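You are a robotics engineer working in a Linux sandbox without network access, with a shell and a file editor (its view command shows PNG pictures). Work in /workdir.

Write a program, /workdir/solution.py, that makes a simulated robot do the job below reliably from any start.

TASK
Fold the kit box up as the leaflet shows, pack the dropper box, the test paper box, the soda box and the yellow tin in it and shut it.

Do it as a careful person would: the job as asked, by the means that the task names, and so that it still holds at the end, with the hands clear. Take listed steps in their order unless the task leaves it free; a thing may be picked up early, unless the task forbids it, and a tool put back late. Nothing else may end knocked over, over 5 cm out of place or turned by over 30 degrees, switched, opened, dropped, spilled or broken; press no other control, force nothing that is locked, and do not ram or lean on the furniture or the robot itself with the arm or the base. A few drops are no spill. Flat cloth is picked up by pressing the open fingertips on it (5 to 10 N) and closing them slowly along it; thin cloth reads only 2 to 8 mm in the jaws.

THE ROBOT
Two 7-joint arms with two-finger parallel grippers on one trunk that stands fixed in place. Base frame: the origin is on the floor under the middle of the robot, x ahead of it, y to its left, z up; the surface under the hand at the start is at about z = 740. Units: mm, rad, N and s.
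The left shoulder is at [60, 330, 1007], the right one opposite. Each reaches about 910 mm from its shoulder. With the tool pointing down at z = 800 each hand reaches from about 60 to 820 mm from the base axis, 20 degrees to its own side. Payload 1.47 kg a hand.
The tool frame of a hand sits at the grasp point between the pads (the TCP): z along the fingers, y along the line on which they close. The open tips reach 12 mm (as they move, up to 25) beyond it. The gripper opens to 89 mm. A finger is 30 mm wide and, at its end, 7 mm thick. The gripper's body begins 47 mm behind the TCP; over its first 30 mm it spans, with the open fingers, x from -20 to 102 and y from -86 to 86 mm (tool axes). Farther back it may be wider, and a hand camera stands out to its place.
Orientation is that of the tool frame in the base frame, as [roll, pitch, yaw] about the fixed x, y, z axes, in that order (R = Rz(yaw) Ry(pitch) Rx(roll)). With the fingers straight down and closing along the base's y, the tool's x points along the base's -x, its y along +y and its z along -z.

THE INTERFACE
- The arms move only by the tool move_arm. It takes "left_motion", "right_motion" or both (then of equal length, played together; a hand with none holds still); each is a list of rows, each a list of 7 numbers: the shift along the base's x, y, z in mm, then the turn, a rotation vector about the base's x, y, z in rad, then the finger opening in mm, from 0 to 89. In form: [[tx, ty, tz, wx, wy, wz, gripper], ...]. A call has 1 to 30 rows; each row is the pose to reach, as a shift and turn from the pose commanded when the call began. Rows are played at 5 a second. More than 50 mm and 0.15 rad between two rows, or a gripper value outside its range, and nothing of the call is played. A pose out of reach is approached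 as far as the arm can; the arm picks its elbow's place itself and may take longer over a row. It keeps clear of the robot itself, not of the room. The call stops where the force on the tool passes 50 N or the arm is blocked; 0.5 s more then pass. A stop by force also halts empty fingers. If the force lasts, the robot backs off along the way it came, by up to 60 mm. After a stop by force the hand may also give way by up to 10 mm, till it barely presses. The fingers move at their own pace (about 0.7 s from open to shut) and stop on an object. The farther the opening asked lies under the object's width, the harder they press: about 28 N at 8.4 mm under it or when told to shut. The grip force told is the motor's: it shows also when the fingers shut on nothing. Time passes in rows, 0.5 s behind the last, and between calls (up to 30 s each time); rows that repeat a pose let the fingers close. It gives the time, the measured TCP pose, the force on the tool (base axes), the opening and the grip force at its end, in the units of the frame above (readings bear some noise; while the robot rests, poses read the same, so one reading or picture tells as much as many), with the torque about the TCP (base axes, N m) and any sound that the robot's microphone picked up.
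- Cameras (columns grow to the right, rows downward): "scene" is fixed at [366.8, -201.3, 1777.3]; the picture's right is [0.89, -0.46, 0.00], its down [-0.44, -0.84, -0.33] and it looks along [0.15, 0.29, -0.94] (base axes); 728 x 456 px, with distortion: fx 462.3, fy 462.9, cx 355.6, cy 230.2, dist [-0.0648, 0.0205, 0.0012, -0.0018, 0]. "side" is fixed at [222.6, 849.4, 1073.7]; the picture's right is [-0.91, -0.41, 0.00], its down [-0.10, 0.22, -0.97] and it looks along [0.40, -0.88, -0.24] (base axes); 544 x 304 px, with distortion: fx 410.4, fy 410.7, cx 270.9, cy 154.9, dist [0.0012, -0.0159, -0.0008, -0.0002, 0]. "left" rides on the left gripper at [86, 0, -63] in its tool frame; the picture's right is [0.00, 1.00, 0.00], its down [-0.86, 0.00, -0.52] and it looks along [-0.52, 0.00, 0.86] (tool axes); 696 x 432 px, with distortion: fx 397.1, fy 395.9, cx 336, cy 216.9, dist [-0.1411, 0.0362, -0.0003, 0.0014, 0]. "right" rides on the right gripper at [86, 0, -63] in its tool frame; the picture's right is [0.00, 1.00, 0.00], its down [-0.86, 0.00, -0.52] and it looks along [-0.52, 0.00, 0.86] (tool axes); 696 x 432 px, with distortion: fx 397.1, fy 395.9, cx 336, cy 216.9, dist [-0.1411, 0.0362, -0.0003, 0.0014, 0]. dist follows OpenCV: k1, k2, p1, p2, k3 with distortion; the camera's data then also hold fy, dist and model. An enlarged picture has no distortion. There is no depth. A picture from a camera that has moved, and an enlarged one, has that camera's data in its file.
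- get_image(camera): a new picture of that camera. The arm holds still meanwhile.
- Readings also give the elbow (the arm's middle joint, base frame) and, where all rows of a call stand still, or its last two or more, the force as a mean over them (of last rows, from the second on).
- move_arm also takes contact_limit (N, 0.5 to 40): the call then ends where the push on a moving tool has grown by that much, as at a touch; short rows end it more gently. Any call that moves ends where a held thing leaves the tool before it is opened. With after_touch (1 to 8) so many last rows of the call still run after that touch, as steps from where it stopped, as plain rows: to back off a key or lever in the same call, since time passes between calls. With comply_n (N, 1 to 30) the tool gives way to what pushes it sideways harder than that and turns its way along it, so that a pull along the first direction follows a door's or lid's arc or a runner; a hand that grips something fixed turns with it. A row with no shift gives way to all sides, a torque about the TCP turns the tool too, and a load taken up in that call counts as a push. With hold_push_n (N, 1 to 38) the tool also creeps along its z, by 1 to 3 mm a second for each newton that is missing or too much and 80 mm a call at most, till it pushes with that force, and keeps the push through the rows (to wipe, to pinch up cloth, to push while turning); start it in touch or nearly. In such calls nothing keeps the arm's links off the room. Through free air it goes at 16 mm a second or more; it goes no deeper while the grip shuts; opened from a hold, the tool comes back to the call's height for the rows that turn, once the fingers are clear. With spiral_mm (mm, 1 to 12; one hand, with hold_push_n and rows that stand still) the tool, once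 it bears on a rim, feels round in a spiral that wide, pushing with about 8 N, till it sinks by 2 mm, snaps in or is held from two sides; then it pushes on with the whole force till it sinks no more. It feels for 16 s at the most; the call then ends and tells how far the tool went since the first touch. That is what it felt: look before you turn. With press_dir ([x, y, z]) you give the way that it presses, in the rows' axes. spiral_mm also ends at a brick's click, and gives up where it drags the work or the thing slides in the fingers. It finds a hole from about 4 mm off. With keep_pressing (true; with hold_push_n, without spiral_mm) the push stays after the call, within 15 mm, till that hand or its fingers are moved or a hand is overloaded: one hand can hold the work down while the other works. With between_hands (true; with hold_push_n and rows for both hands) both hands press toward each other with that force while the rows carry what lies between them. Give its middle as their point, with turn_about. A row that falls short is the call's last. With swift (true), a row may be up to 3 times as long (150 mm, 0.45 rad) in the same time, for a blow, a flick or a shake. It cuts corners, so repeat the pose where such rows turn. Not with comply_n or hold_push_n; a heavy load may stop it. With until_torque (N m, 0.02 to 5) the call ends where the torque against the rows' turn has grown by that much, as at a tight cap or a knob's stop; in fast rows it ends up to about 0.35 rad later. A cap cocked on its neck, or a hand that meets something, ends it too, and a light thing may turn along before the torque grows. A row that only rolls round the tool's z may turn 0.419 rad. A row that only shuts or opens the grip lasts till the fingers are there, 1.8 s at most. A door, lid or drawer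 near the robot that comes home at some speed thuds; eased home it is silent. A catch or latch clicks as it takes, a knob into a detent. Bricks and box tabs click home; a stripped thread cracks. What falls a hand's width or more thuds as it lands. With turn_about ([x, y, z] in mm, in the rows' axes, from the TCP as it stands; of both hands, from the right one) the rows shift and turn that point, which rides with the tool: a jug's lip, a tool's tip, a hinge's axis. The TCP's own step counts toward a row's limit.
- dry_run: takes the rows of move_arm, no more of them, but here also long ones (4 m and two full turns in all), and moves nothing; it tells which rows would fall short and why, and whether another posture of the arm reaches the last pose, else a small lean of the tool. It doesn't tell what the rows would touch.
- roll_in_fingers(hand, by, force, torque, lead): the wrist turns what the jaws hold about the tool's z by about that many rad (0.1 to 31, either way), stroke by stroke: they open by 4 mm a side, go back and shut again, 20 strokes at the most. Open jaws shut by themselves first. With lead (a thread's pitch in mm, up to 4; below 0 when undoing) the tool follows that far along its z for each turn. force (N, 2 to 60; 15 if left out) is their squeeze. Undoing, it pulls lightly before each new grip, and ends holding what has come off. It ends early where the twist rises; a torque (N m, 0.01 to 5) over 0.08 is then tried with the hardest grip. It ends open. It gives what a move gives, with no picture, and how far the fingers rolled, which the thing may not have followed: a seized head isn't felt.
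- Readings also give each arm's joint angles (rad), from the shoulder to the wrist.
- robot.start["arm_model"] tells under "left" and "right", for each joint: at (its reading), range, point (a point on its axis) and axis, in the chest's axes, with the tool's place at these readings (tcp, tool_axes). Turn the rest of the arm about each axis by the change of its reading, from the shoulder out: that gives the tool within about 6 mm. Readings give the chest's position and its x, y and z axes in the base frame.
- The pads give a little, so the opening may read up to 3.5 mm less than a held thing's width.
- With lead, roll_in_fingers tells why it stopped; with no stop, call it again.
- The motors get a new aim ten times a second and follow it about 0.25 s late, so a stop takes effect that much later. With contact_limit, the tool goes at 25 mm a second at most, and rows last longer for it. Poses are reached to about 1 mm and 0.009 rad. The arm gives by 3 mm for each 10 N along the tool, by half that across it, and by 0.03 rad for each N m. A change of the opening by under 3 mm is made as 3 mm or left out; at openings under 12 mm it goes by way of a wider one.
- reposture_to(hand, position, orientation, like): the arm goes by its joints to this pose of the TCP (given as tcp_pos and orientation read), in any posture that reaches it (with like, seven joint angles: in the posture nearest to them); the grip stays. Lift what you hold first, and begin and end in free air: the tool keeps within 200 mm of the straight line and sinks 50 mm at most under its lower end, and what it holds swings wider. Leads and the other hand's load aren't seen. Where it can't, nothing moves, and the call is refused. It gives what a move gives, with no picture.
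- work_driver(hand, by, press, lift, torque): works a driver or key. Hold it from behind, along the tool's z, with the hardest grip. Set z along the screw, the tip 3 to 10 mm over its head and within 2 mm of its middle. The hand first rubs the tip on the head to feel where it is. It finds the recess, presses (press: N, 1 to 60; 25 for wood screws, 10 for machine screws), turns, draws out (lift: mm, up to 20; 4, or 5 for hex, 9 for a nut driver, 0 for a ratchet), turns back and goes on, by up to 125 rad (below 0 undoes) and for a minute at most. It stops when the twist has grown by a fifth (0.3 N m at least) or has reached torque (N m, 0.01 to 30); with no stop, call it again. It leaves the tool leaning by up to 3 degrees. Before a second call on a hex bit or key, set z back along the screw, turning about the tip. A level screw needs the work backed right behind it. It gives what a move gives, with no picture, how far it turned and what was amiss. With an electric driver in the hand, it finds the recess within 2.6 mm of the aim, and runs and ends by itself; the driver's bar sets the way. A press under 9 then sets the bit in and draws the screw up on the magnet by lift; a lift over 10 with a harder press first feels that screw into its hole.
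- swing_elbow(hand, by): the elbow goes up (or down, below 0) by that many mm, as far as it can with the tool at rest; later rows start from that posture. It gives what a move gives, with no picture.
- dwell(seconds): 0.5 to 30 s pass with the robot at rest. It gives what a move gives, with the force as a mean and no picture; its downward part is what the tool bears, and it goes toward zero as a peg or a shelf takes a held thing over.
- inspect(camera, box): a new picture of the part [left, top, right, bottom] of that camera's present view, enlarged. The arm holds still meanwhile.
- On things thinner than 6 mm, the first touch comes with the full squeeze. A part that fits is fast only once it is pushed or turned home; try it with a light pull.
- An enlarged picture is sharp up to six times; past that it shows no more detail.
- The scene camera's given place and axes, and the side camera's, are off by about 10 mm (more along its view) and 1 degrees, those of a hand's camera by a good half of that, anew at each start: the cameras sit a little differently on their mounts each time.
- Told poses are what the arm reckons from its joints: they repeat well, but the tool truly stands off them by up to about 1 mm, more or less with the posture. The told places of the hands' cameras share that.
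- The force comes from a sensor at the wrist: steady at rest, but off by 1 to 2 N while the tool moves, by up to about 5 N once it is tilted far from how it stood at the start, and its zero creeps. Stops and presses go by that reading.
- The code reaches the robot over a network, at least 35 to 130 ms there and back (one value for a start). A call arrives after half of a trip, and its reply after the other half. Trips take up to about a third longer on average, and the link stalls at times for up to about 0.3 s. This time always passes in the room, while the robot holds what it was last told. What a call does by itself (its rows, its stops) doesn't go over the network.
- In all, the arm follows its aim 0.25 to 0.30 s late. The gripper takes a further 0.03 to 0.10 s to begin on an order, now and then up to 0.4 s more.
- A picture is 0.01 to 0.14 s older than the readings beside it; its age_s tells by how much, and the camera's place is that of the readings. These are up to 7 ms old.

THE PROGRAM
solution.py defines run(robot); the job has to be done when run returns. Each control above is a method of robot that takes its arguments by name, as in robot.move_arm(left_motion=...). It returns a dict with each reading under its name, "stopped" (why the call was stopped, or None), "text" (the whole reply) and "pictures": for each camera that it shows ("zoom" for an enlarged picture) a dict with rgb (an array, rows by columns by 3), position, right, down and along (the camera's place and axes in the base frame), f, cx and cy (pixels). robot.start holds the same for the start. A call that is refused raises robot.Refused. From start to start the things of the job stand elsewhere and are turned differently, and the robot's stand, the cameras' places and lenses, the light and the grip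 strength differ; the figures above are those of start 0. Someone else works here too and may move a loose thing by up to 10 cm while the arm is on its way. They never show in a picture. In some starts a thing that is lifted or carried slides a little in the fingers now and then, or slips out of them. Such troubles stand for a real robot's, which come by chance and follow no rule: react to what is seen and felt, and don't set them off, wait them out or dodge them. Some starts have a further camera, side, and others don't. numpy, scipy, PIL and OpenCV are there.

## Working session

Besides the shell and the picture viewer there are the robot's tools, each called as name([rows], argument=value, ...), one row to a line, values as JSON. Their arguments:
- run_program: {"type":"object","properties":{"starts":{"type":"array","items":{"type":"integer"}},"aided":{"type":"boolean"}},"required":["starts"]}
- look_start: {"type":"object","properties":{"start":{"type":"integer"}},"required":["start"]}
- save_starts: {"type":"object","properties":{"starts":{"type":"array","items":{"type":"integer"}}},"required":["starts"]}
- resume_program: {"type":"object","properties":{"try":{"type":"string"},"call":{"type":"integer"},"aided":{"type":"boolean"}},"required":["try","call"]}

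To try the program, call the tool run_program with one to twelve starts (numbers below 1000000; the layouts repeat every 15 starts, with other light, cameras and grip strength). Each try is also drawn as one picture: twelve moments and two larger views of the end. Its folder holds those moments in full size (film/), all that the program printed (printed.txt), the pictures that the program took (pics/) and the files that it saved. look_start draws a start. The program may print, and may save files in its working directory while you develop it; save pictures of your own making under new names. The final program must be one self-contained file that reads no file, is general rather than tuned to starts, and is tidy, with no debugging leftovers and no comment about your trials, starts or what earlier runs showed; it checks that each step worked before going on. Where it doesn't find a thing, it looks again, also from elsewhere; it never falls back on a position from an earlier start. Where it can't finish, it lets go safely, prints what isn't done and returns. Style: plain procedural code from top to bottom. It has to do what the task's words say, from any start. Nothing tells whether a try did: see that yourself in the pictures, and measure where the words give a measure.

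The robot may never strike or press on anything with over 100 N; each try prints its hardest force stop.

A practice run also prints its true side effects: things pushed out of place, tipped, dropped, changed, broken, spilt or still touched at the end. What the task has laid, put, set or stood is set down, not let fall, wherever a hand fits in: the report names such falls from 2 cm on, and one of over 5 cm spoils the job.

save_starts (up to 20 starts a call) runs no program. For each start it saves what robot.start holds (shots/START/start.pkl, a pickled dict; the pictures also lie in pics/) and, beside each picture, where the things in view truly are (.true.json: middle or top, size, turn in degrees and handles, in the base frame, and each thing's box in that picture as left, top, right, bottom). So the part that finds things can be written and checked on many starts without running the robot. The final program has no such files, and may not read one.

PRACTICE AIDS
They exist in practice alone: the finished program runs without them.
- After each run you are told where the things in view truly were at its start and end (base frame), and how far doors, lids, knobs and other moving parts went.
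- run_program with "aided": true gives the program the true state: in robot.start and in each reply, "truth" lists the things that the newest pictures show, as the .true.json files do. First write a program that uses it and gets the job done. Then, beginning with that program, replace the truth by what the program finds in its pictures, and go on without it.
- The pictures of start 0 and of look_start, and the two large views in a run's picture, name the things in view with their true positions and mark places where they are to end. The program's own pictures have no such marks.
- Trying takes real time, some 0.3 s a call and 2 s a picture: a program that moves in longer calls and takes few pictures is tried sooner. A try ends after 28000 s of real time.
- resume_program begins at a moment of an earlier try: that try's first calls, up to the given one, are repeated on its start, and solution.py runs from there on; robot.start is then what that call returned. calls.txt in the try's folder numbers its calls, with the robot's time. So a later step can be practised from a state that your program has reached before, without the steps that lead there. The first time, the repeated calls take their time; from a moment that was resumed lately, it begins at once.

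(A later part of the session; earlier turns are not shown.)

```bash
cd /workdir; ls; ls dev; wc -l dev/*.py; ls runs | tail -30
```

```text
dev
pics
runs
shots
solution.py
start0
v
bak040
blank.py
build.py
core.py
dbg.py
dbg2.py
e1.py
e2.py
e3.py
e4.py
ed.py
fold.py
fold_028.py
geo.py
gm.py
items.py
kin.py
lay.py
lib0.py
lk.py
mock.py
model.py
mont.py
mounts.pkl
off.py
ov.py
ov2.py
pick.py
plan.py
rect.py
res.py
res2.py
s1.py
see.py
shut.py
sight.py
smoke.py
t1.py
t10.py
t11.py
t12.py
t2.py
t3.py
t4.py
t5.py
t6.py
t7.py
t8.py
t9.py
tf.py
top.py
x1.py
x2.py
x3.py
   134 dev/blank.py
    17 dev/build.py
   189 dev/core.py
    69 dev/dbg.py
   108 dev/dbg2.py
    28 dev/e1.py
    41 dev/e2.py
    29 dev/e3.py
    17 dev/e4.py
     5 dev/ed.py
   267 dev/fold.py
   263 dev/fold_028.py
     3 dev/geo.py
    14 dev/gm.py
    68 dev/items.py
    40 dev/kin.py
    15 dev/lay.py
   110 dev/lib0.py
    13 dev/lk.py
    64 dev/mock.py
   107 dev/model.py
    16 dev/mont.py
    26 dev/off.py
    29 dev/ov.py
    20 dev/ov2.py
   223 dev/pick.py
   143 dev/plan.py
    24 dev/rect.py
    22 dev/res.py
    20 dev/res2.py
    34 dev/s1.py
    98 dev/see.py
   183 dev/shut.py
    28 dev/sight.py
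    31 dev/smoke.py
    13 dev/t1.py
    14 dev/t10.py
    12 dev/t11.py
    15 dev/t12.py
    13 dev/t2.py
    23 dev/t3.py
    20 dev/t4.py
    40 dev/t5.py
    25 dev/t6.py
    21 dev/t7.py
     5 dev/t8.py
     8 dev/t9.py
    39 dev/tf.py
    25 dev/top.py
    27 dev/x1.py
    33 dev/x2.py
    13 dev/x3.py
  2844 total
034_start5
035_start5
036_start3
036_start4
036_start6
037_start3
038_start2
038_start4
039_start4
040_start1
040_start12
040_start13
040_start2
040_start3
040_start4
040_start7
040_start9
041_start3
042_start0
042_start10
042_start11
042_start14
042_start16
042_start17
042_start22
042_start27
042_start3
042_start5
042_start6
042_start8
```

```bash
cd /workdir/dev; cat core.py see.py
```

```text
import re
from itertools import product

import cv2
import numpy as np
from scipy.spatial.transform import Rotation

TABLE = 740.
SIDE = {'left': 1, 'right': -1}
AREA, CELL = (240, 960, -620, 620), 4.
DOWN = [0, 0, -1]
HIGH = 95
SURE, SEEN = 0.84, 0.5
CLEAR = 30

S = {}


class Trouble(Exception):
    """A step went wrong and may be tried again."""


class Unfinished(Exception):
    """The job can't go on."""


def A(*values):
    return np.array(values, float)


def unit(v):
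    return np.asarray(v, float) / np.linalg.norm(v)


def cs(degrees):
    return A(np.cos(np.radians(degrees)), np.sin(np.radians(degrees)))


def signed(degrees):
    return (degrees + 180) % 360 - 180


def lifted(points, z):
    return np.concatenate([points, np.full(points.shape[:-1] + (1,), z)], -1)


def frame(pose):
    """The box's axes: u across it and away from the robot, v toward the lid, z up."""
    c, s = cs(pose[2])
    return A(A(c, s, 0) * S['mirror'], (-s, c, 0), (0, 0, 1))


def in_base(points, pose):
    return points @ frame(pose) + A(pose[0], pose[1], TABLE)


def in_box(points, pose):
    return (points - A(pose[0], pose[1], TABLE)) @ frame(pose).T


def way(u, v, z=0):
    return A(u, v, z) @ frame(S['pose'])


# A hand's pose: x, y, z of the TCP; the heading of its camera's side; its lean along x and y; the opening.

def tip_length(opening):
    return np.sqrt(55 ** 2 - (opening / 2 - 9) ** 2) - 29.9


def lean_turn(lean):
    n = np.linalg.norm(lean)
    return Rotation.from_rotvec(A(-lean[1], lean[0], 0) * (np.arctan(n) / n if n > 1e-9 else 0)).as_matrix()


def axes(q):
    c, s = cs(q[3])
    return lean_turn(q[4:6]) @ A((c, s, 0), (s, -c, 0), (0, 0, -1))


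def tips_at(x, y, height, heading, lean, opening):
    q = A(x, y, TABLE + height, heading, *lean, opening)
    q[:3] -= axes(q)[:, 2] * tip_length(opening)
    return q


def at(u, v, z, heading, lean=(0, 0), opening=0):
    """The pose with the fingertips at a place of the box; heading and lean are in the box's axes too."""
    d = way(*cs(heading))
    return tips_at(*in_base(A(u, v, z), S['pose'])[:2], z, np.degrees(np.arctan2(d[1], d[0])), way(*lean)[:2], opening)


def shifted(hand, shift, opening=None):
    q = S['aim'][hand].copy()
    q[:3] += shift
    q[6] = q[6] if opening is None else opening
    return q


def measured(hand):
    turn = Rotation.from_euler('xyz', S['reply'][hand + '_orientation']).as_matrix()
    lean = turn[:2, 2] / turn[2, 2]
    x = lean_turn(lean).T @ turn[:, 0]
    aim = S['aim'][hand]
    return A(*S['reply'][hand + '_tcp_pos'], aim[3] + signed(np.degrees(np.arctan2(x[1], x[0])) - aim[3]), *lean, aim[6])


def rebase(hand):
    S['aim'][hand] = measured(hand)


def width(hand):
    return S['reply'][hand + '_gripper_width']


def tip(hand):
    q = measured(hand)
    return in_box(q[:3] + axes(q)[:, 2] * tip_length(width(hand)), S['pose'])


def force(hand):
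    return frame(S['pose']) @ S['reply'][hand + '_wrist_force']


def note(reply):
    S['reply'] = reply
    S['clicks'] += ' '.join(re.findall('heard:.*', reply['text'])).count('click')


def wound(hand, heading):
    """A heading as the wrist reaches it."""
    centre = 180 + 158 * SIDE[hand]
    return centre + signed(heading - centre)


def move(paths, step=45., turn=8., rest=0, **options):
    """Takes one or both hands through poses; tells whether a touch ended it."""
    hands = list(paths)
    rows = [A(*[S['aim'][h] for h in hands])]
    for k in range(max(map(len, paths.values()))):
        goal = A(*[paths[h][min(k, len(paths[h]) - 1)] for h in hands])
        for q, now, h in zip(goal, rows[-1], hands):
            if abs(q[3] - now[3]) > 1e-6:
                q[3] = wound(h, q[3])
        d = goal - rows[-1]
        turns = np.hypot(d[:, 3], np.degrees(np.linalg.norm(d[:, 4:6], axis=1)))
        count = max(1, *np.linalg.norm(d[:, :3], axis=1) / step, *turns / turn)
        rows += list(np.linspace(rows[-1], goal, int(np.ceil(count - 1e-6)) + 1)[1:])
    rows = A(*rows[1:], *[rows[-1]] * rest)
    for first in range(0, len(rows), 30):
        motion = {}
        for h, part in zip(hands, rows[first:first + 30].swapaxes(0, 1)):
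            start = S['aim'][h]
            motion[h + '_motion'] = [np.r_[q[:3] - start[:3], Rotation.from_matrix(axes(q) @ axes(start).T).as_rotvec(),
                                           np.clip(q[6], 0, 89)].tolist() for q in part]
        note(S['robot'].move_arm(**motion, **options))
        stop = S['reply']['stopped']
        row = re.search(r'row (\d+)', stop or '')
        last = min(first + (int(row.group(1)) if row else 30), len(rows)) - 1
        S['aim'].update(zip(hands, rows[last].copy()))
        D.trace(paths, options)
        if stop:
            for h in hands:
                rebase(h)
            if 'changed by as much' in stop:
                return True
            if 'held thing' not in stop or S['carrying']:
                raise Trouble(stop)
            return move(dict(zip(hands, rows[min(last + 1, len(rows) - 1):].swapaxes(0, 1))), step, turn, **options)
        for h in hands:
            short = np.linalg.norm(measured(h)[:3] - S['aim'][h][:3])
            if 'hold_push_n' not in options and short > 5 + np.linalg.norm(force(h)):
                D.say('#%d SHORT' % D.n, h, short, force(h))
                rebase(h)
    return False


def wait(seconds):
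    note(S['robot'].dwell(seconds=seconds))


def begin(robot):
    S.clear()
    S.update(robot=robot, reply=robot.start, aim={}, mirror=1, pose=np.zeros(3), clicks=0, misses=0, locked=False, carrying=None, holding=None,
             mount={hand: np.zeros(6) for hand in SIDE}, white={}, items={}, fallen=set(), angle=dict.fromkeys(PANELS, 0))
    for hand, side in SIDE.items():
        heading = 180 + side * (150 + np.degrees(robot.start[hand + '_joint angles'][6]))
        S['aim'][hand] = A(0, 0, 0, heading, 0, 0, width(hand))
        rebase(hand)


# Pictures

def prepare(picture, hand):
    picture = dict(picture, hand=hand, opening=width(hand))
    picture['soft'] = cv2.GaussianBlur(np.asarray(picture['rgb'], np.float32), (0, 0), 0.7)
    return picture


def look(hand, part=None):
    if part is None:
        reply = S['robot'].get_image(camera=hand)
    else:
        reply = S['robot'].inspect(camera=hand, box=[int(p) for p in part])
    return prepare(reply['pictures'][hand if part is None else 'zoom'], hand)


def camera(picture, sway=0):
    """The camera's place and axes, corrected for the way it sits on its mount."""
    mount = S['mount'][picture['hand']] + sway
    told = A(picture['right'], picture['down'], picture['along'])
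    return picture['position'] + mount[:3] @ told, Rotation.from_rotvec(np.radians(mount[3:])).as_matrix() @ told


def project(picture, points, sway=0):
    centre, turn = camera(picture, sway)
    x, y, z = np.moveaxis((points - centre) @ turn.T, -1, 0)
    x, y = x / np.maximum(z, 1e-3), y / np.maximum(z, 1e-3)
    k1, k2, p1, p2, k3 = picture.get('dist', [0] * 5)
    r2 = np.minimum(x * x + y * y, 2)
    scale = 1 + k1 * r2 + k2 * r2 ** 2 + k3 * r2 ** 3
    x, y = x * scale + 2 * p1 * x * y + p2 * (r2 + 2 * x * x), y * scale + p1 * (r2 + 2 * y * y) + 2 * p2 * x * y
    return np.stack([picture['f'] * x + picture['cx'], picture.get('fy', picture['f']) * y + picture['cy']], -1)


def sample(picture, pixels):
    """The colours at a 2D array of pixels, NaN outside the picture."""
    x, y = np.clip(np.moveaxis(pixels, -1, 0), -9, 9999).astype(np.float32)
    return cv2.remap(picture['soft'], x, y, cv2.INTER_LINEAR, borderMode=cv2.BORDER_CONSTANT, borderValue=[np.nan] * 4)


def grid(area, cell, height):
    x, y = np.meshgrid(np.arange(area[0], area[1], cell), np.arange(area[2], area[3], cell), indexing='ij')
    return lifted(np.dstack([x, y]).astype(float), TABLE + height)


def tint(rgb):
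    """Colour without brightness, as log(r/g) + i log(b/g)."""
    r, g, b = np.moveaxis(np.log(rgb + 5), -1, 0)
    return (r - g) + 1j * (b - g)


def learn_white(picture):
    blue = picture['soft'][..., 2]
    bright = tint(picture['soft'][blue >= np.percentile(blue, 90)])
    S['white'][picture['hand']] = np.median(bright.real) + 1j * np.median(bright.imag)


def wood_map(pictures):
    """The table from above: -1 for wood, 1 for anything else, 0 where nothing is seen."""
    total = 0
    for picture in pictures:
        rgb = sample(picture, project(picture, grid(AREA, CELL, 2)))
        colour = tint(rgb) - S['white'][picture['hand']]
        seen = np.nan_to_num(rgb[..., 0]) > 0.45 * np.median(picture['soft'][..., 0])
        total = total + np.where(seen, np.clip((0.24 - colour.real + colour.imag) / 0.05, -1, 1), 0)
    return np.clip(total, -1, 1).astype(np.float32)


def find_edges(picture, points, normals, tangents, reach):
    """Where the picture turns from light to dark along each normal: which were found, their pixels, their ways."""
    steps = np.linspace(-reach - 1, reach + 1, 41)
    pixels = project(picture, points[:, None] + normals[:, None] * steps[:, None])
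    light = sample(picture, pixels)[..., 1:].mean(-1)
    ok = np.isfinite(light).all(1)
    light = np.nan_to_num(light) + 1
    fall = light[:, :-2] - light[:, 2:]
    k = (fall * np.exp(-0.5 * (steps[1:-1] / reach) ** 2)).argmax(1)
    row = np.arange(len(k))
    ok &= (k > 0) & (k < 38) & (light[row, np.maximum(k - 7, 0)] > 1.25 * light[row, np.minimum(k + 9, 40)])
    weight = np.maximum(fall - 0.5 * fall[row, k, None], 0) * (abs(np.arange(39) - k[:, None]) <= 6) + 1e-9
    found = (weight[..., None] * pixels[:, 1:-1]).sum(1) / weight.sum(1)[:, None]
    along = project(picture, points + tangents) - pixels[:, 20]
    across = along[:, ::-1] * (1, -1) / (np.linalg.norm(along, axis=1)[:, None] + 1e-9)
    across *= np.sign(((pixels[:, 21] - pixels[:, 20]) * across).sum(1))[:, None]
    return ok, found[ok], across[ok]


def settle(misses, x, prior, spread, scale):
    """Least squares that heeds a prior and plays down strays."""
    for _ in range(3):
        miss = misses(x)
        slope = np.column_stack([(misses(x + 0.01 * e) - miss) / 0.01 for e in np.eye(len(x))])
        weight = 1 / (1 + (miss / scale) ** 2)
        normal = slope.T @ (slope * weight[:, None]) + np.diag(spread ** -2.)
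        x = x - np.linalg.solve(normal, slope.T @ (weight * miss) + (x - prior) / spread ** 2)
    return x, misses(x)
```

```bash
cd /workdir/dev; cat see.py | head -5; echo ......; cat blank.py model.py
```

```text
# Pictures

def prepare(picture, hand):
......


# The blank

def blank_panels():
    """Each panel of the flat blank: its parent, a point of its hinge, its way out from there and its outline."""
    both = lambda half: half + [(-u, v) for u, v in half[::-1]]
    panels = {
        'floor': (None, (0, 0), (0, 0), both([(81.5, -86.6), (81.5, 86.5)])),
        'front wall': ('floor', (0, -86.6), (0, -1), both([(82.3, -134.8), (82.3, -86.6)])),
        'wall top': ('front wall', (0, -134.8), (0, -1), both([(78, -141.7), (78, -134.8)])),
        'inner wall': ('wall top', (0, -141.7), (0, -1), both([(62, -186.5), (74.5, -186.5), (78, -141.7)])),
        'back wall': ('floor', (0, 86.5), (0, 1), both([(81, 86.5), (81, 134.8)])),
        'lid': ('back wall', (0, 134.8), (0, 1), both([(77, 134.8), (77, 297.4)])),
        'flap': ('lid', (0, 297.4), (0, 1), both([(71.4, 297.4), (60, 335.4)]))}
    for s in (1, -1):
        for name, parent, hinge, d, outline in (
                ('side', 'floor', (81.5, 0), (1, 0), [(81.5, -83), (128, -83), (128, 83), (81.5, 83)]),
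                ('front ear', ('side', s), (105, -83), (0, -1), [(84, -142), (115.5, -142), (126, -123), (126, -83), (84, -83)]),
                ('back ear', ('side', s), (105, 83), (0, 1), [(84.3, 83), (126.3, 83), (126.3, 117), (116, 136), (84.3, 136)]),
                ('wing', 'lid', (77, 216), (1, 0), [(77, 140.5), (84, 142.5), (91, 147), (101, 157.5), (108, 169.5),
                                                    (115.5, 184.5), (115.5, 274), (77, 289.5)])):
            panels[name, s] = (parent, A(*hinge) * (s, 1), A(*d) * (s, 1), (A(*outline) * (s, 1))[::s])
    return {name: (parent, A(*hinge, 1.5), A(*d, 0), A(*outline)) for name, (parent, hinge, d, outline) in panels.items()}


PANELS = blank_panels()


def within(outline, points, margin=0):
    """Which points lie in a convex outline that runs anticlockwise."""
    outward = (outline[np.arange(len(outline)) - 1] - outline)[:, ::-1] * (-1, 1)
    return (points[..., :2] @ outward.T <= (outline * outward).sum(1) + margin * np.hypot(*outward.T)).all(-1)


def on_blank(points):
    return np.any([within(panel[3], points) for panel in PANELS.values()], 0)


def rim(outline, spacing=4.):
    """Points along an outline and the outward normals there."""
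    points, normals = [], []
    for a, b in zip(outline, np.roll(outline, -1, 0)):
        n = max(int(np.linalg.norm(b - a) / spacing), 1)
        points += [a + (b - a) * (k + 0.5) / n for k in range(n)]
        normals += [unit([b[1] - a[1], a[0] - b[0]])] * n
    return A(*points), A(*normals)


def free_rim(name):
    points, normals = rim(PANELS[name][3])
    free = ~np.any([on_blank(points + normals * d) for d in (1, 4, 8)], 0)
    return points[free], normals[free]


RIMS = {name: free_rim(name) for name in PANELS}


def rough_blank(chart):
    """The pose at which the blank's outline best parts wood from card."""
    points, normals = (np.vstack(a) for a in zip(*RIMS.values()))
    half = int(380 / CELL)
    padded = np.pad(chart, half)
    best = (0, 0, 0, 0)
    for yaw in range(0, 360, 3):
        c, s = cs(yaw)
        kernel = np.zeros((2 * half + 1,) * 2, np.float32)
        for d in (-10, -5, 5, 10):
            cells = np.rint((points + normals * d) @ A((c, s), (-s, c)) / CELL + half).astype(int)
            np.add.at(kernel, tuple(cells.T), -np.sign(d))
        score = cv2.matchTemplate(padded, kernel, cv2.TM_CCORR) / (4 * len(points))
        i, j = np.unravel_index(score.argmax(), score.shape)
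        best = max(best, (score[i, j], AREA[0] + i * CELL, AREA[2] + j * CELL, yaw))
    return best[0], A(*best[1:])


def from_tool(picture, points):
    c, s = cs(31.13)
    turn = A((0, -c, -s), (1, 0, 0), (0, -s, c)) @ A(picture['right'], picture['down'], picture['along'])
    return (points - (86.15, 0, -62.95)) @ turn + picture['position']


def finger_edges(picture):
    """The outlines of the open fingers in the base frame: points, normals into the fingers, tangents."""
    rows = []
    for s in (1, -1):
        for start, end, count, normal in (((14.85, 3, 0), (14.85, 5.5, 0), 5, (-1, 0, 0)),
                                          ((11, -1, 0.45), (-10, -1, 0.45), 8, (0, 1, 0)),
                                          ((-14.3, -1, -5), (-14.3, -1, -20), 8, (0, 1, 0)),
                                          ((14.85, 6.1, -2), (14.85, 6.1, -10), 5, (0, -1, 0))):
            for p in np.linspace(start, end, count) + (0, picture['opening'] / 2, tip_length(picture['opening'])):
                rows.append(A(p, normal, unit(A(*end) - start)) * (1, s, 1))
    points, normals, tangents = from_tool(picture, np.moveaxis(A(*rows), 1, 0))
    return points, normals - from_tool(picture, np.zeros(3)), tangents - from_tool(picture, np.zeros(3))


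def blank_edges(picture, names, pose, reach):
    points, normals = (np.vstack([RIMS[name][k] for name in names]) for k in (0, 1))
    points, normals = lifted(points, 3.), lifted(normals, 0.) @ frame(pose)
    ok, found, across = find_edges(picture, in_base(points, pose), normals, np.cross(normals, DOWN), reach)
    return points[ok], found, across


def calibrate(pictures, pose):
    """Fits the blank's pose and the way the hand cameras sit to the blank's rim and to the fingers."""
    spread = np.r_[50, 50, 20, np.tile([5, 5, 12, 0.6, 0.6, 0.6], 2), np.tile([0.2, 0.15, 0.15, 0.1], len(pictures))]
    x = prior = np.r_[pose, np.zeros(12), np.tile([0.4, 0, 0, 0], len(pictures))]

    def misses(x):
        S['mount'] = {'left': x[3:9], 'right': x[9:15]}
        out = [((project(picture, points) - found) * across).sum(1) for picture, points, found, across in tips]
        for picture, (points, found, across), own in zip(pictures, rims, x[15:].reshape(-1, 4)):
            out.append(((project(picture, in_base(points, x), np.r_[0, 0, 0, own[1:]]) - found) * across).sum(1) + own[0])
        return np.concatenate(out)
    for reach, finger_reach in ((20, 0), (14, 0), (9, 0), (5, 4), (4, 2), (3, 1)):
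        rims, tips = [blank_edges(picture, PANELS, x, reach) for picture in pictures], []
        for picture in pictures * (finger_reach > 0):
            points, normals, tangents = finger_edges(picture)
            ok, found, across = find_edges(picture, points, normals, tangents, finger_reach)
            tips.append((picture, points[ok], found, across))
        x, miss = settle(misses, x, prior, spread, 0.3 + 0.15 * reach + 0.5 * finger_reach)
    return np.mean(abs(miss) < 1.2), x[:3]


def fit_pose(pictures, pose, names, reaches):
    """Fits the rims of flat panels; gives the number of edge points that agree, and the pose."""
    def misses(x):
        return np.concatenate([((project(picture, in_base(points, x)) - found) * across).sum(1) + 0.4
                               for picture, (points, found, across) in zip(pictures, rims)])
    x = pose
    for reach in reaches:
        rims = [blank_edges(picture, names, x, reach) for picture in pictures]
        x, miss = settle(misses, x, pose, A(5, 5, 2), 0.5 + 0.3 * reach)
    return np.sum(abs(miss) < 2.5), x


# The half-folded box in pictures

RANGES = {'front wall': range(0, 96, 4), 'wall top': range(0, 96, 6), 'back wall': range(0, 70, 2)}
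LOCKED = dict.fromkeys(['front wall', 'wall top', ('side', 1), ('side', -1), ('front ear', 1), ('front ear', -1)], 89.5)
FACES = {name: rim(panel[3]) for name, panel in PANELS.items()}


def placed(angles):
    """The turn and shift that take each panel from the flat blank to the box. The wall top's two creases count as alike."""
    places = {None: (np.eye(3), np.zeros(3))}
    for name, (parent, hinge, d, _) in PANELS.items():
        turn, shift = places[parent]
        fold = cv2.Rodrigues(A(d[1], -d[0], 0) * np.radians(angles[parent if name == 'inner wall' else name]))[0]
        places[name] = turn @ fold, turn @ (hinge - fold @ hinge) + shift
    return places


def borne_by(names):
    """The named panels and all that hang on them."""
    names = list(names)
    for name, panel in PANELS.items():
        names += [name] * (panel[0] in names and name not in names)
    return names


def contour(eye, angles, names):
    """The rim points of the named panels' faces that can be seen from an eye, and the rim's way at each."""
    places, parts = placed(angles), []
    for name in names:
        (points, normals), (turn, shift) = FACES[name], places[name]
        facing = np.sign((eye - shift) @ turn[:, 2] - 1.5)
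        parts.append((lifted(points, 1.5 + 1.5 * facing) @ turn.T + shift, normals @ turn.T[:2],
                      normals[:, ::-1] * (-facing, facing) @ turn.T[:2], np.full(len(points), list(PANELS).index(name))))
    points, normals, tangents, owner = (np.concatenate(part) for part in zip(*parts))
    clear = np.ones(len(points), bool)
    for k, name in enumerate(PANELS):
        turn, shift = places[name]
        start, ray = (eye - shift) @ turn, (points + 2 * normals - eye) @ turn
        reach = (1.5 - start[2]) / (ray[:, 2] + 1e-9)
        near = clear & (reach > 0) & (reach < 1.04) & (owner != k)
        clear[near] = ~within(PANELS[name][3], start + ray[near] * reach[near, None], 1.5)
    return points[clear], tangents[clear]


def edge_map(picture, blur):
    """Which way the picture turns toward the card's colour, strong and faint edges alike; nothing on the fingers."""
    colour = tint(picture['soft'])
    card = cv2.GaussianBlur(np.float32(0.3 * np.log(picture['soft'][..., 1] + 12) - colour.real + colour.imag), (0, 0), blur)
    slope = np.dstack(np.gradient(card)[::-1])
    slope /= cv2.dilate(np.linalg.norm(slope, axis=2), np.ones((4 * blur + 1,) * 2))[..., None] + 0.04 / blur
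    for s in (1, -1):
        corners = A(*[(x, s * (picture['opening'] / 2 + y), tip_length(picture['opening']) + z) for x in (17, -17)
                      for y, z in ((-2, 2), (8, 2), (14, -27), (-2, -60), (34, -60))])
        cv2.fillConvexPoly(slope, np.int32(hull(project(picture, from_tool(picture, corners)))), 0)
    return slope


def agreement(pictures, blur, poses, angles, names=PANELS):
    """For each of some near poses, how many pixels of the named panels' rims run along edges in the pictures."""
    total = np.zeros(len(poses))
    for picture in pictures:
        if blur not in picture:
            picture[blur] = edge_map(picture, blur)
        points, tangents = contour(in_box(camera(picture)[0], np.mean(poses, 0)), angles, names)
        if len(points):
            pixels, ahead = (project(picture, A(*[in_base(p, pose) for pose in poses])) for p in (points, points + 4 * tangents))
            found = cv2.remap(picture[blur], np.float32(np.clip(pixels, -9, 9999)), None, cv2.INTER_LINEAR)
            along = np.clip(ahead - pixels, -20, 20) * S['mirror']
            total += (found[..., 0] * along[..., 1] - found[..., 1] * along[..., 0]).sum(1)
    return total


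def best_pose(pictures, blur, pose, angles, step, count):
    """The score of the best pose on a grid round a pose, and that pose. Poses near the last known one are preferred."""
    steps = np.stack(np.meshgrid(*[np.arange(-count, count + 1)] * 3), -1).reshape(-1, 3)
    poses = pose + steps * A(step, step, step / 2.5)
    scores = agreement(pictures, blur, poses, angles) - 3 * np.linalg.norm((poses - S['pose']) * (1, 1, 2.5), axis=1)
    return scores.max(), poses[scores.argmax()]


def best_angles(pictures, blur, pose, angles, ranges):
    """The angles with the best of the given values for some panels. Values near the expected ones are preferred."""
    def score(trial):
        change = sum(abs(trial[name] - S['angle'][name]) for name in ranges)
        return agreement(pictures, blur, [pose], trial, borne_by(ranges))[0] - 0.4 * change
    return max(({**angles, **dict(zip(ranges, values))} for values in product(*ranges.values())), key=score)


def fit_angles(pictures, names, pose, ranges):
    """Seeks the named panels' angles anew, trims those of the other raised panels and then the pose."""
    ranges = {name: [S['angle'][name], *ranges.get(name, range(-8, 130, 2))] for name in names}
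    angles = best_angles(pictures, 4 if set(names) & set(RANGES) else 2, pose, S['angle'], ranges) if names else S['angle']
    loose = [name for name in PANELS if angles[name] > 10 and name not in names and not (S['locked'] and name in LOCKED)]
    for blur, trimmed in ((2, [*names, *loose]), (1, names), (1, names)):
        for name in trimmed:
            step = blur / (2 if name in ('back wall', 'lid') else 1)
            angles = best_angles(pictures, blur, pose, angles, {name: angles[name] + step * np.arange(-5, 6)})
        score, pose = best_pose(pictures, blur, pose, angles, 0.4 * blur, 2)
    return score, pose, angles


def fit_box(pictures, names, ranges):
    pose = best_pose(pictures, 2, best_pose(pictures, 4, S['pose'], S['angle'], 3, 5)[1], S['angle'], 1, 3)[1]
    starts = [pose] + [S['pose']] * bool(np.linalg.norm(pose - S['pose']) > 3)
    return max((fit_angles(pictures, names, start, ranges) for start in starts), key=lambda fit: fit[0])
```

```bash
cd /workdir/dev; cat items.py plan.py sight.py
```

```text
# The things to pack

# Size in mm; hue, its tolerance (degrees) and the least saturation in the plane of log(r/g) and log(b/g).
ITEMS = {'dropper box': ((85, 30, 20), 133, 32, 0.2), 'test paper box': ((60, 36, 19), -43, 22, 0.5),
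         'soda box': ((50, 38, 20), -138, 34, 0.2), 'yellow tin': ((46, 46, 19), -80, 14, 0.4)}


def hull(points):
    return cv2.convexHull(np.float32(points))[:, 0]


def middle(outline):
    m = cv2.moments(outline)
    return A(m['m10'], m['m01']) / max(m['m00'], 1e-6)


def solid(size, yaw):
    """Points that span an item at the origin: a tin lying flat, a tin on its rim or a box."""
    tin = np.vstack([lifted(cs(np.arange(0, 360, 15)).T, z) for z in (-1, 1)])
    shape = tin if size[0] == size[1] else tin[:, [0, 2, 1]] if size[0] == size[2] else A(*product((-1, 1), repeat=3))
    c, s = cs(yaw)
    return (shape + (0, 0, 1)) * size / 2 @ A((c, s, 0), (-s, c, 0), (0, 0, 1))


def footprint(size, yaw):
    return hull(solid(size, yaw)[:, :2])


def fit_patch(name, patch, eye):
    """The pose of an item whose outline, as seen from the eye, fits a patch best, and how well it does."""
    size = A(*ITEMS[name][0])
    doubt = 0.03 if name in S['fallen'] else 0.12
    best = {'score': 0}
    for way_up, size in enumerate([size, size[[0, 2, 1]], size[[1, 2, 0]]]):
        for yaw in range(0, 1 if size[0] == size[1] else 180, 2):
            points = solid(size, yaw)
            shape = hull(eye[:2] + (points[:, :2] + middle(patch) - eye[:2]) * (eye[2] - TABLE - 10) / (eye[2] - TABLE - points[:, 2:]))
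            shift = middle(patch) - middle(shape)
            common = cv2.intersectConvexConvex(patch, np.float32(shape + shift))[0]
            score = common / (cv2.contourArea(patch) + cv2.contourArea(shape) - common) - doubt * (way_up > 0)
            if score > best['score']:
                best = dict(score=score, xy=middle(patch) + shift, yaw=yaw, size=size)
    return best


def best_of(items):
    return max(items + [{'score': 0}], key=lambda item: item['score'])


def sighting(picture, name, area, cell):
    """An item's likeliest pose. Glare pales its colour, so patches are also grown from their strong parts."""
    _, hue, tolerance, least = ITEMS[name]
    colour = np.nan_to_num(tint(sample(picture, project(picture, grid(area, cell, 10)))) - S['white'][picture['hand']])
    strength = abs(colour) * (abs(signed(np.angle(colour, deg=True) - hue)) < tolerance) / least
    gap = np.ones((int(5 / cell),) * 2, np.uint8)
    found = []
    for thinnest, level in product([gap] * (name == 'yellow tin') + [gap[:2, :2]], (1, 0.65, 0.4, 1.5)):
        mask = cv2.morphologyEx(np.uint8(strength > level), cv2.MORPH_OPEN, thinnest)
        labels = cv2.connectedComponents(cv2.dilate(mask, gap))[1] * mask
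        for k in np.flatnonzero(np.bincount(labels[strength > 1], minlength=1)[1:] * cell ** 2 > 80) + 1:
            patch = hull((np.argwhere(labels == k) - 0.5) * cell + (area[0], area[2]))
            if 600 < cv2.contourArea(patch) < 9000:
                found.append(fit_patch(name, patch, camera(picture)[0]))
        if best_of(found)['score'] > 0.92:
            break
    return best_of(found)


# Taking stock

def view(x, y, height, heading, lean):
    """The pose with the hand's camera at a place."""
    q = A(x, y, TABLE + height, heading, *cs(heading) * lean, 89)
    q[:3] -= axes(q) @ A(86, 0, -63)
    return q


VIEWS = ((590, 190, 520, 0, -0.6), (570, 300, 380, 90, 0), (560, 330, 470, 30, -0.6), (640, 230, 340, 60, -0.6))


def overview(x, y, height, heading, lean):
    for hand in SIDE:
        rise(hand, 250)
    move({hand: [view(x, y * side, height, heading * side, lean)] for hand, side in SIDE.items()}, rest=3)
    return [look(hand) for hand in SIDE]


def spot_items(pictures, names, enough=SURE):
    """Notes the best sighting of each item in the present views, enlarging them while an item is unsure."""
    height, breadth = pictures[0]['soft'].shape[:2]
    parts = [A(i, j, i + 0.44, j + 0.44) * (breadth, height, breadth, height) for j in (0.28, 0, 0.56) for i in (0, 0.28, 0.56)]
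    for part in [None] + parts:
        for picture in pictures:
            unsure = [name for name in names if S['items'].get(name, {'score': 0})['score'] < enough]
            if unsure and part is not None:
                picture = look(picture['hand'], part)
            for name in unsure:
                S['items'][name] = best_of([sighting(picture, name, AREA, 1.2), S['items'].get(name, {'score': 0})])
    return all(S['items'][name]['score'] >= enough for name in names)


def search(name):
    S['items'].pop(name, None)
    for place in VIEWS:
        if spot_items(overview(*place), [name], 0.75):
            return
    if S['items'][name]['score'] < SEEN:
        raise Unfinished("the %s can't be seen" % name)


def survey():
    """Finds the blank and the items, learns how the cameras sit and charts the table."""
    if D.skip('survey', ()): return
    pictures = [prepare(S['robot'].start['pictures'][hand], hand) for hand in SIDE if hand in S['robot'].start['pictures']]
    for k, place in enumerate(VIEWS):
        pictures += overview(*place)
        if k == 0:
            for picture in pictures[-2:]:
                learn_white(picture)
        chart = wood_map(pictures[-2 * k - 2:])
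        score, pose = rough_blank(chart)
        S['mirror'] = 1 if cs(pose[2])[0] > 0 else -1
        agree, S['pose'] = calibrate(pictures, pose) if score > 0.25 else (0, pose)
        D.say('survey', k, score, agree, S['mount']['left'], S['mount']['right'])
        if spot_items(pictures[-2:], ITEMS) and k > 0 and agree > 0.8:
            break
    if agree <= 0.8:
        raise Unfinished("the kit box can't be seen")
    for name, item in S['items'].items():
        if item['score'] < SEEN:
            raise Unfinished("the %s can't be seen" % name)
    S['F'], S['L'] = ('right', 'left')[::S['mirror']]
    chart_table(wood_map(pictures[-2 * k - 2:]))


def take_stock():
    """Looks again where the flat blank and the items lie."""
    for place in VIEWS:
        pictures = overview(*place)
        for name in ITEMS:
            item = best_of([sighting(picture, name, AREA, 1.2) for picture in pictures])
            S['items'][name] = item if item['score'] >= SURE else S['items'][name]
        count, pose = fit_pose(pictures, rough_blank(wood_map(pictures))[1], PANELS, (14, 9, 5, 3))
        D.say('stock', count, pose, D.truth())
        if count > 200:
            S['pose'] = pose
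            return
    raise Unfinished("the kit box can't be seen")


def distances(mask):
    """How far each cell of the chart lies from the mask; below zero inside it."""
    away, into = (cv2.distanceTransform(np.uint8(m), cv2.DIST_L2, 5) for m in (~mask, mask))
    return np.minimum(away, 999) * CELL - np.minimum(into, 999) * CELL


def read(chart, points):
    cells = np.rint((points[..., :2] - (AREA[0], AREA[2])) / CELL).astype(int)
    return chart[np.clip(cells[..., 0], 0, chart.shape[0] - 1), np.clip(cells[..., 1], 0, chart.shape[1] - 1)]


def from_blank(*poses):
    cells = grid(AREA, CELL, 0)
    return distances(np.any([on_blank(in_box(cells, pose)) for pose in poses], 0))


def item_rim(item):
    return rim(footprint(item['size'], item['yaw']), 10)[0] + item['xy']


def from_items(names):
    cells = grid(AREA, CELL, 0)
    items = [S['items'][name] for name in names]
    return distances(np.any([within(footprint(item['size'], item['yaw']) + item['xy'], cells) for item in items], 0))


def chart_table(chart):
    """Notes the table's near edge, and the distances from its rim and from what stands on it or beside it."""
    cells = grid(AREA, CELL, 0)
    ours = (from_blank(S['pose']) < 10) | (from_items(ITEMS) < 25)
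    wood = cv2.morphologyEx(np.uint8(chart < -0.5), cv2.MORPH_OPEN, np.ones((5, 5), np.uint8))
    labels = cv2.connectedComponents(wood | ours)[1] * wood
    wood = labels == np.bincount(labels.ravel())[1:].argmax() + 1
    top = within(hull(cells[wood][:, :2]), cells)
    S['edge'] = np.median([cells[top[:, j], j, 0].min() for j in np.flatnonzero(wood.any(0))]) - CELL / 2
    other = cv2.morphologyEx(np.uint8((chart > 0) & ~ours), cv2.MORPH_OPEN, np.ones((5, 5), np.uint8)) > 0
    other = (other | ~top) & (cells[..., 0] > S['edge'] + 12)
    S['from other'], S['from rim'] = distances(other), distances(other | ~top)
    D.chart(chart)


def shoulder(hand):
    return A(60, 330 * SIDE[hand])


def work_place():
    """A pose for the blank in reach of both hands, with its near side and wing just over the table's edge."""
    yaw = S['pose'][2] + signed(90 - 90 * S['mirror'] - S['pose'][2])
    outline = lifted(np.vstack([points for points, _ in RIMS.values()]), 0.)
    best = (np.inf,)
    for aside in range(-64, 65, 8):
        pose = A(S['edge'] + 97, (aside - 73) * S['mirror'], yaw)
        path = np.vstack([in_base(outline, p) for p in np.linspace(S['pose'], pose, 5)])[:, :2]
        stretch = max(np.linalg.norm(in_base(A(u, v, 0), pose)[:2] - shoulder(S[role]))
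                      for role, u, v in (('F', 132, -35), ('L', 128, 176), ('F', 0, 130), ('L', 0, 0)))
        crowd = 55 - read(S['from other'], in_base(outline, pose)).min()
        blocking = sum(np.linalg.norm(item_rim(item)[:, None] - path, axis=2).min() < CLEAR for item in S['items'].values())
        best = min(best, (20 * max(stretch - 690, 0) + 4 * max(crowd, 0) + 50 * blocking + 0.6 * abs(aside), *pose))
    return A(*best[1:])


# Watching the box

def from_end(role, v):
    hand = S[role]
    height = 130 + 130 * (role == 'L' and S['angle']['back wall'] > 10)
    rise(hand, height - 35)
    move({hand: [at(0, v, height, np.sign(v) * 90)]}, rest=3)
    return look(hand)


def from_above(v, height):
    rise(S['F'], height - 130)
    move({S['F']: [view(*in_base(A(0, v, 0), S['pose'])[:2], height, 0, -0.6)]}, rest=3)
    return look(S['F'])


def check(pictures, *names, ranges=RANGES):
    """Notes the box's pose and the angles of its panels."""
    D.before()
    score, pose, angles = fit_box(pictures, names, ranges)
    if score >= 220 * len(pictures):
        S['pose'] = pose
        S['angle'].update({name: angles[name] for name in names})
    D.seen(pictures, names, score)
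    if score < 220 * len(pictures):
        raise Trouble('the box is not seen where it was')
```

```bash
cd /workdir/dev; cat pick.py
```

```text
# Handling the items

def overreach(hand, xy, height, lean):
    """How far a place lies beyond the arm's reach, as a shift toward the shoulder."""
    back = shoulder(hand) - xy
    return unit(back) * max(np.linalg.norm(back) - np.sqrt(726 ** 2 - height ** 2) + 14 - 230 * lean @ unit(back), 0)


def rise(hand, height):
    up = height - tip(hand)[2]
    if up > 5:
        q = S['aim'][hand]
        move({hand: [shifted(hand, A(0, 0, min(up, 50))), shifted(hand, A(*overreach(hand, q[:2], height, q[4:6]), up))]})


def reaching(hand, xy, height, heading, opening, pitch=0):
    """An upright pose over a place, leaning toward the shoulder as far as it takes to get there."""
    lean = cs(heading) * pitch
    return tips_at(*xy, height, heading, lean + overreach(hand, xy, height, lean) / 230, opening)


def raised_rims():
    """Points on the rims of the box's raised panels, in the base frame."""
    places = placed(S['angle'])
    points = np.vstack([lifted(FACES[name][0], 1.5) @ places[name][0].T + places[name][1] for name in PANELS])
    return in_base(points[points[:, 2] > 10], S['pose'])


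def headroom(path, opening, margin):
    """How high the fingertips have to stay for the hand to clear the box along rows of x, y and heading."""
    points, (c, s) = raised_rims(), cs(path[:, 2:])
    dx, dy = points[:, 0] - path[:, :1], points[:, 1] - path[:, 1:2]
    x, y, z = dx * c + dy * s, abs(dy * c - dx * s), points[:, 2] - TABLE + margin + 0 * dx
    jaw = opening / 2
    parts = [(-15, 15, jaw + 7, 0), (-15, 15, jaw + 14, 20), (-20, 20, jaw + 42, 45), (0, 102, 20, 62), (-52, 37, 50, 100)]
    if S['carrying']:
        parts.append((-35, 35, jaw, -S['carrying']['low']))
    return max((z - level)[(x > back - margin) & (x < front + margin) & (y < half + margin)].max(initial=0)
               for back, front, half, level in parts)


def travel(hand, xy, height, heading, opening, pitch=0):
    """Goes to a place, over everything on the way. A load is kept low, and goes round the raised lid where there is room."""
    start, heading = S['aim'][hand][[0, 1, 3]], wound(hand, heading)
    breadth = max(opening, width(hand))
    detours = [[(u, v, 0) for v in vs] for u in (125, 150, 175) for vs in ((40,), (340, 40))]
    best = (np.inf,)
    for corners in [[]] + detours * bool(S['carrying'] and S['locked']):
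        stops = [A(*place, heading) for place in [in_base(A(*corner), S['pose'])[:2] for corner in corners] + [xy]]
        path = np.vstack([np.linspace(a, b, 20) for a, b in zip([start] + stops, stops)])
        level = max(headroom(path, breadth, 18), height)
        room = np.minimum(read(S['from other'], path) - 30, read(S['from other'], path[:, :2] + 102 * cs(path[:, 2]).T) + 30)
        cost = level + 0.05 * np.linalg.norm(np.diff(path[:, :2], axis=0), axis=1).sum() + 5 * max(min(room[0], 0) - room.min(), 0)
        best = min(best, (cost, level, stops), key=lambda route: route[0])
    _, level, stops = best
    D.route(level, stops)
    rise(hand, level)
    level = max(level, min(tip(hand)[2], 240))
    poses = [(stop[:2], level) for stop in stops] + [(xy, max(height, headroom(stops[-1][None], breadth, 8)))]
    move({hand: [reaching(hand, place, z, heading, opening, pitch) for place, z in poses]}, step=36, rest=2)


def stand_by(hand):
    place = A(440, 420 * SIDE[hand])
    if np.linalg.norm(S['aim'][hand][:2] - place) > 60:
        travel(hand, place, 250, 60 * SIDE[hand], 89)


def grasp(name):
    """How awkward the best way to take an item is, and the hand and heading for it."""
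    item = S['items'][name]
    hand = 'left' if item['xy'][1] > 0 else 'right'
    others = from_items(set(ITEMS) - {name})
    length, across, _ = item['size']
    best = (np.inf,)
    for heading in np.arange(0, 360, 15) if length == across else item['yaw'] + A(0, 180):
        x, y = cs(heading), cs(heading + 90)
        fingers = item['xy'] + A(*[x * a + y * b * (across / 2 + 13) for a in (-15, 0, 15) for b in (1, -1)])
        lean = reaching(hand, item['xy'], 0, heading, 0)[4:6]
        cost = (8 * max(10 - read(others, fingers).min(), 0) + 3 * max(12 - read(S['from other'], fingers).min(), 0)
                + max(30 - read(S['from other'], item['xy'] + 100 * x), 0)
                + 6 * max(40 - abs(signed(heading - 180 + 22 * SIDE[hand])), 0)
                + 100 * abs(lean @ y) + 100 * max(lean @ x, 0) + 0.05 * abs(signed(heading))
                + sum(weight * max(headroom(A((*item['xy'], heading)), across + 16, margin) - margin - 6, 0)
                      for weight, margin in ((10, 0), (0.5, 12))))
        best = min(best, (cost, hand, heading))
    return best


def around(xy, radius):
    return xy[0] - radius, xy[0] + radius, xy[1] - radius, xy[1] + radius


def close_in(name):
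    """Brings a hand over an item and makes sure of its pose from there."""
    for height, turn in ((80, 0), (190, 0), (110, 25), (80, 0), (190, 0), (110, -25), (80, 0)):
        _, hand, heading = grasp(name)
        stand_by('left' if hand == 'right' else 'right')
        was = S['items'][name]['xy']
        travel(hand, was, height + 40 * (name in S['fallen']), heading + turn, 89)
        item = sighting(look(hand), name, around(was, 190), 0.8)
        D.item(name, item, hand, heading)
        if item['score'] >= (SEEN if name in S['fallen'] else SURE):
            S['items'][name] = item
            if np.linalg.norm(item['xy'] - was) < 30 and grasp(name)[1] == hand:
                return
        elif height == 190:
            search(name)
    raise Trouble("the %s can't be made out" % name)


def on_floor(item):
    return within(PANELS['floor'][3], in_box(A(*item['xy'], TABLE), S['pose']))


def nudge(name):
    """Draws an item by its top toward free room, so that one that leans or stands on end comes to lie flat."""
    hand, xy = grasp(name)[1], S['items'][name]['xy']
    rise(hand, 190)
    move({hand: [view(*xy, 300, 0, -0.6)]}, rest=3)
    item = sighting(look(hand), name, around(xy, 120), 0.8)
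    D.item(name, item, 'above', 0)
    if item['score'] < SEEN:
        raise Trouble("the %s can't be seen from above" % name)
    S['items'][name] = item
    others, upright = from_items(set(ITEMS) - {name}), item['size'][2] > 42

    def room(shift):
        outline = item_rim(item) + shift
        u, v, _ = in_box(lifted(outline, TABLE), S['pose']).T
        walls = 78 - np.maximum(abs(u), abs(v)) if on_floor(item) else np.maximum(abs(u) - 83, abs(v - 85) - 175)
        return min(walls.min(), read(others, outline).min() + 8, read(S['from rim'], outline).min(), 30) - 0.05 * np.hypot(*shift)
    shifts = product(item['yaw'] + (A(90, 270) if upright else np.arange(0, 360, 30)), (40,) if upright else (16, 28, 40))
    shift = max((far * cs(angle) for angle, far in shifts), key=room)
    travel(hand, item['xy'], 100, grasp(name)[2], 0)
    felt = move({hand: [shifted(hand, A(0, 0, 12 - tip(hand)[2]))]}, step=3, contact_limit=3)
    D.say('nudge', felt, tip(hand), shift, item['size'])
    if felt:
        move({hand: [S['aim'][hand]] * 3 + [shifted(hand, A(*shift + 4 * unit(shift), 0))]}, step=3, rest=3, hold_push_n=4, press_dir=DOWN)
        item['xy'] = item['xy'] + shift
    item['score'] = 0
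    rebase(hand)
    rise(hand, 120)


def take(name):
    """Grips an item across its narrow way. Tells whether it could; one that is askew or hemmed in is nudged instead."""
    cost, hand, heading = grasp(name)
    item = S['items'][name]
    across, top = item['size'][1:]
    S['misses'] += 1
    if item['score'] < SURE or top > 42 or cost > 350 or S['misses'] == 3:
        S['misses'] = 0
        return nudge(name)
    lean = reaching(hand, item['xy'], 30, heading, 0)[4:6]
    floor = 3 * on_floor(item)
    low = max(top - 14, 3 + abs(lean @ cs(heading)) * 15 + abs(lean @ cs(heading + 90)) * (across / 2 + 12))
    pose = lambda z, opening: tips_at(*(item['xy'] + lean * (z - top / 2)), floor + z, heading, lean, opening)
    travel(hand, item['xy'], top + 60, heading, across + 16)
    move({hand: [pose(top + z, across + 16) for z in ((36,) if S['fallen'] else (30, 12))]}, step=20, rest=2)
    if move({hand: [pose(low, across + 16)]}, step=4, contact_limit=6):
        raise Trouble('a finger lands beside the %s too soon' % name)
    move({hand: [pose(low, across - 9)]}, rest=3)
    D.say('grip', name, width(hand), low, lean, cost)
    if not -5 < width(hand) - across < 2.5:
        raise Trouble('the %s is not in the jaws' % name)
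    S['misses'] = 0
    S['carrying'] = dict(name=name, hand=hand, heading=heading, pitch=lean @ cs(heading), low=low, width=width(hand))
    return True


def put(xy, yaw, floor):
    """Carries the held item to a place, feels it down on a floor and lets go."""
    grip = S['carrying']
    hand, heading, opening = grip['hand'], signed(2 * yaw) / 2, S['aim'][grip['hand']][6]

    def pose(z, along=0):
        return reaching(hand, xy + cs(heading) * (along + grip['pitch'] * (z - 10)), floor + z, heading, opening, grip['pitch'])
    move({hand: [shifted(hand, A(0, 0, 20))]}, step=10)
    travel(hand, xy, 50, heading, opening, grip['pitch'])
    for along in (0, 4, -4):
        if width(hand) < grip['width'] - 4:
            raise Trouble('the %s has slipped out' % grip['name'])
        move({hand: [pose(grip['low'] + 30, along)]}, step=20, rest=2)
        touched = move({hand: [pose(grip['low'] - 4, along)]}, step=2.5, contact_limit=4)
        D.say('put', grip['name'], touched, tip(hand), grip['low'], width(hand))
        if tip(hand)[2] < floor + grip['low'] + 14:
            break
    move({hand: [shifted(hand, 0, grip['width'] + 10)]}, rest=3)
    S['carrying'] = None
    S['items'][grip['name']].update(xy=xy, yaw=heading, score=0)
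    rise(hand, 100)


def parking(name, swept):
    """The nearest free place for an item, and its yaw there."""
    item, grip = S['items'][name], S['carrying']
    others = from_items(set(ITEMS) - {name})
    spots = grid(AREA, 2 * CELL, 0)[..., :2].reshape(-1, 2)
    best = (np.inf,)
    for yaw in (0, 45, 88, 135):
        outline = spots[:, None] + rim(footprint(item['size'], yaw), 10)[0]
        lack = lambda chart, wanted: np.maximum(wanted - read(chart, outline).min(1), 0)
        cost = (30 * lack(swept, CLEAR + 6) + 30 * lack(S['from rim'], 6) + 2 * lack(S['from other'], 35) + 6 * lack(others, 28)
                + 3 * np.maximum(np.linalg.norm(spots - shoulder(grip['hand']), axis=1) - 700, 0)
                + 0.3 * np.linalg.norm(spots - item['xy'], axis=1) + 0.1 * abs(signed(2 * yaw) / 2 - signed(grip['heading'])))
        best = min(best, (cost.min(), *spots[cost.argmin()], yaw))
    D.say('park', name, best)
    return A(*best[1:3]), best[3]


def make_room(goal):
    """Sets aside the items that lie where the blank has to pass. Tells whether the way was already free."""
    swept = from_blank(*np.linspace(S['pose'], goal, 6))
    blocking = [name for name, item in S['items'].items() if read(swept, item_rim(item)).min() < CLEAR - 5]
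    if blocking:
        name = min(blocking, key=grasp)
        close_in(name)
        if take(name):
            put(*parking(name, swept), 0)
    return not blocking
```

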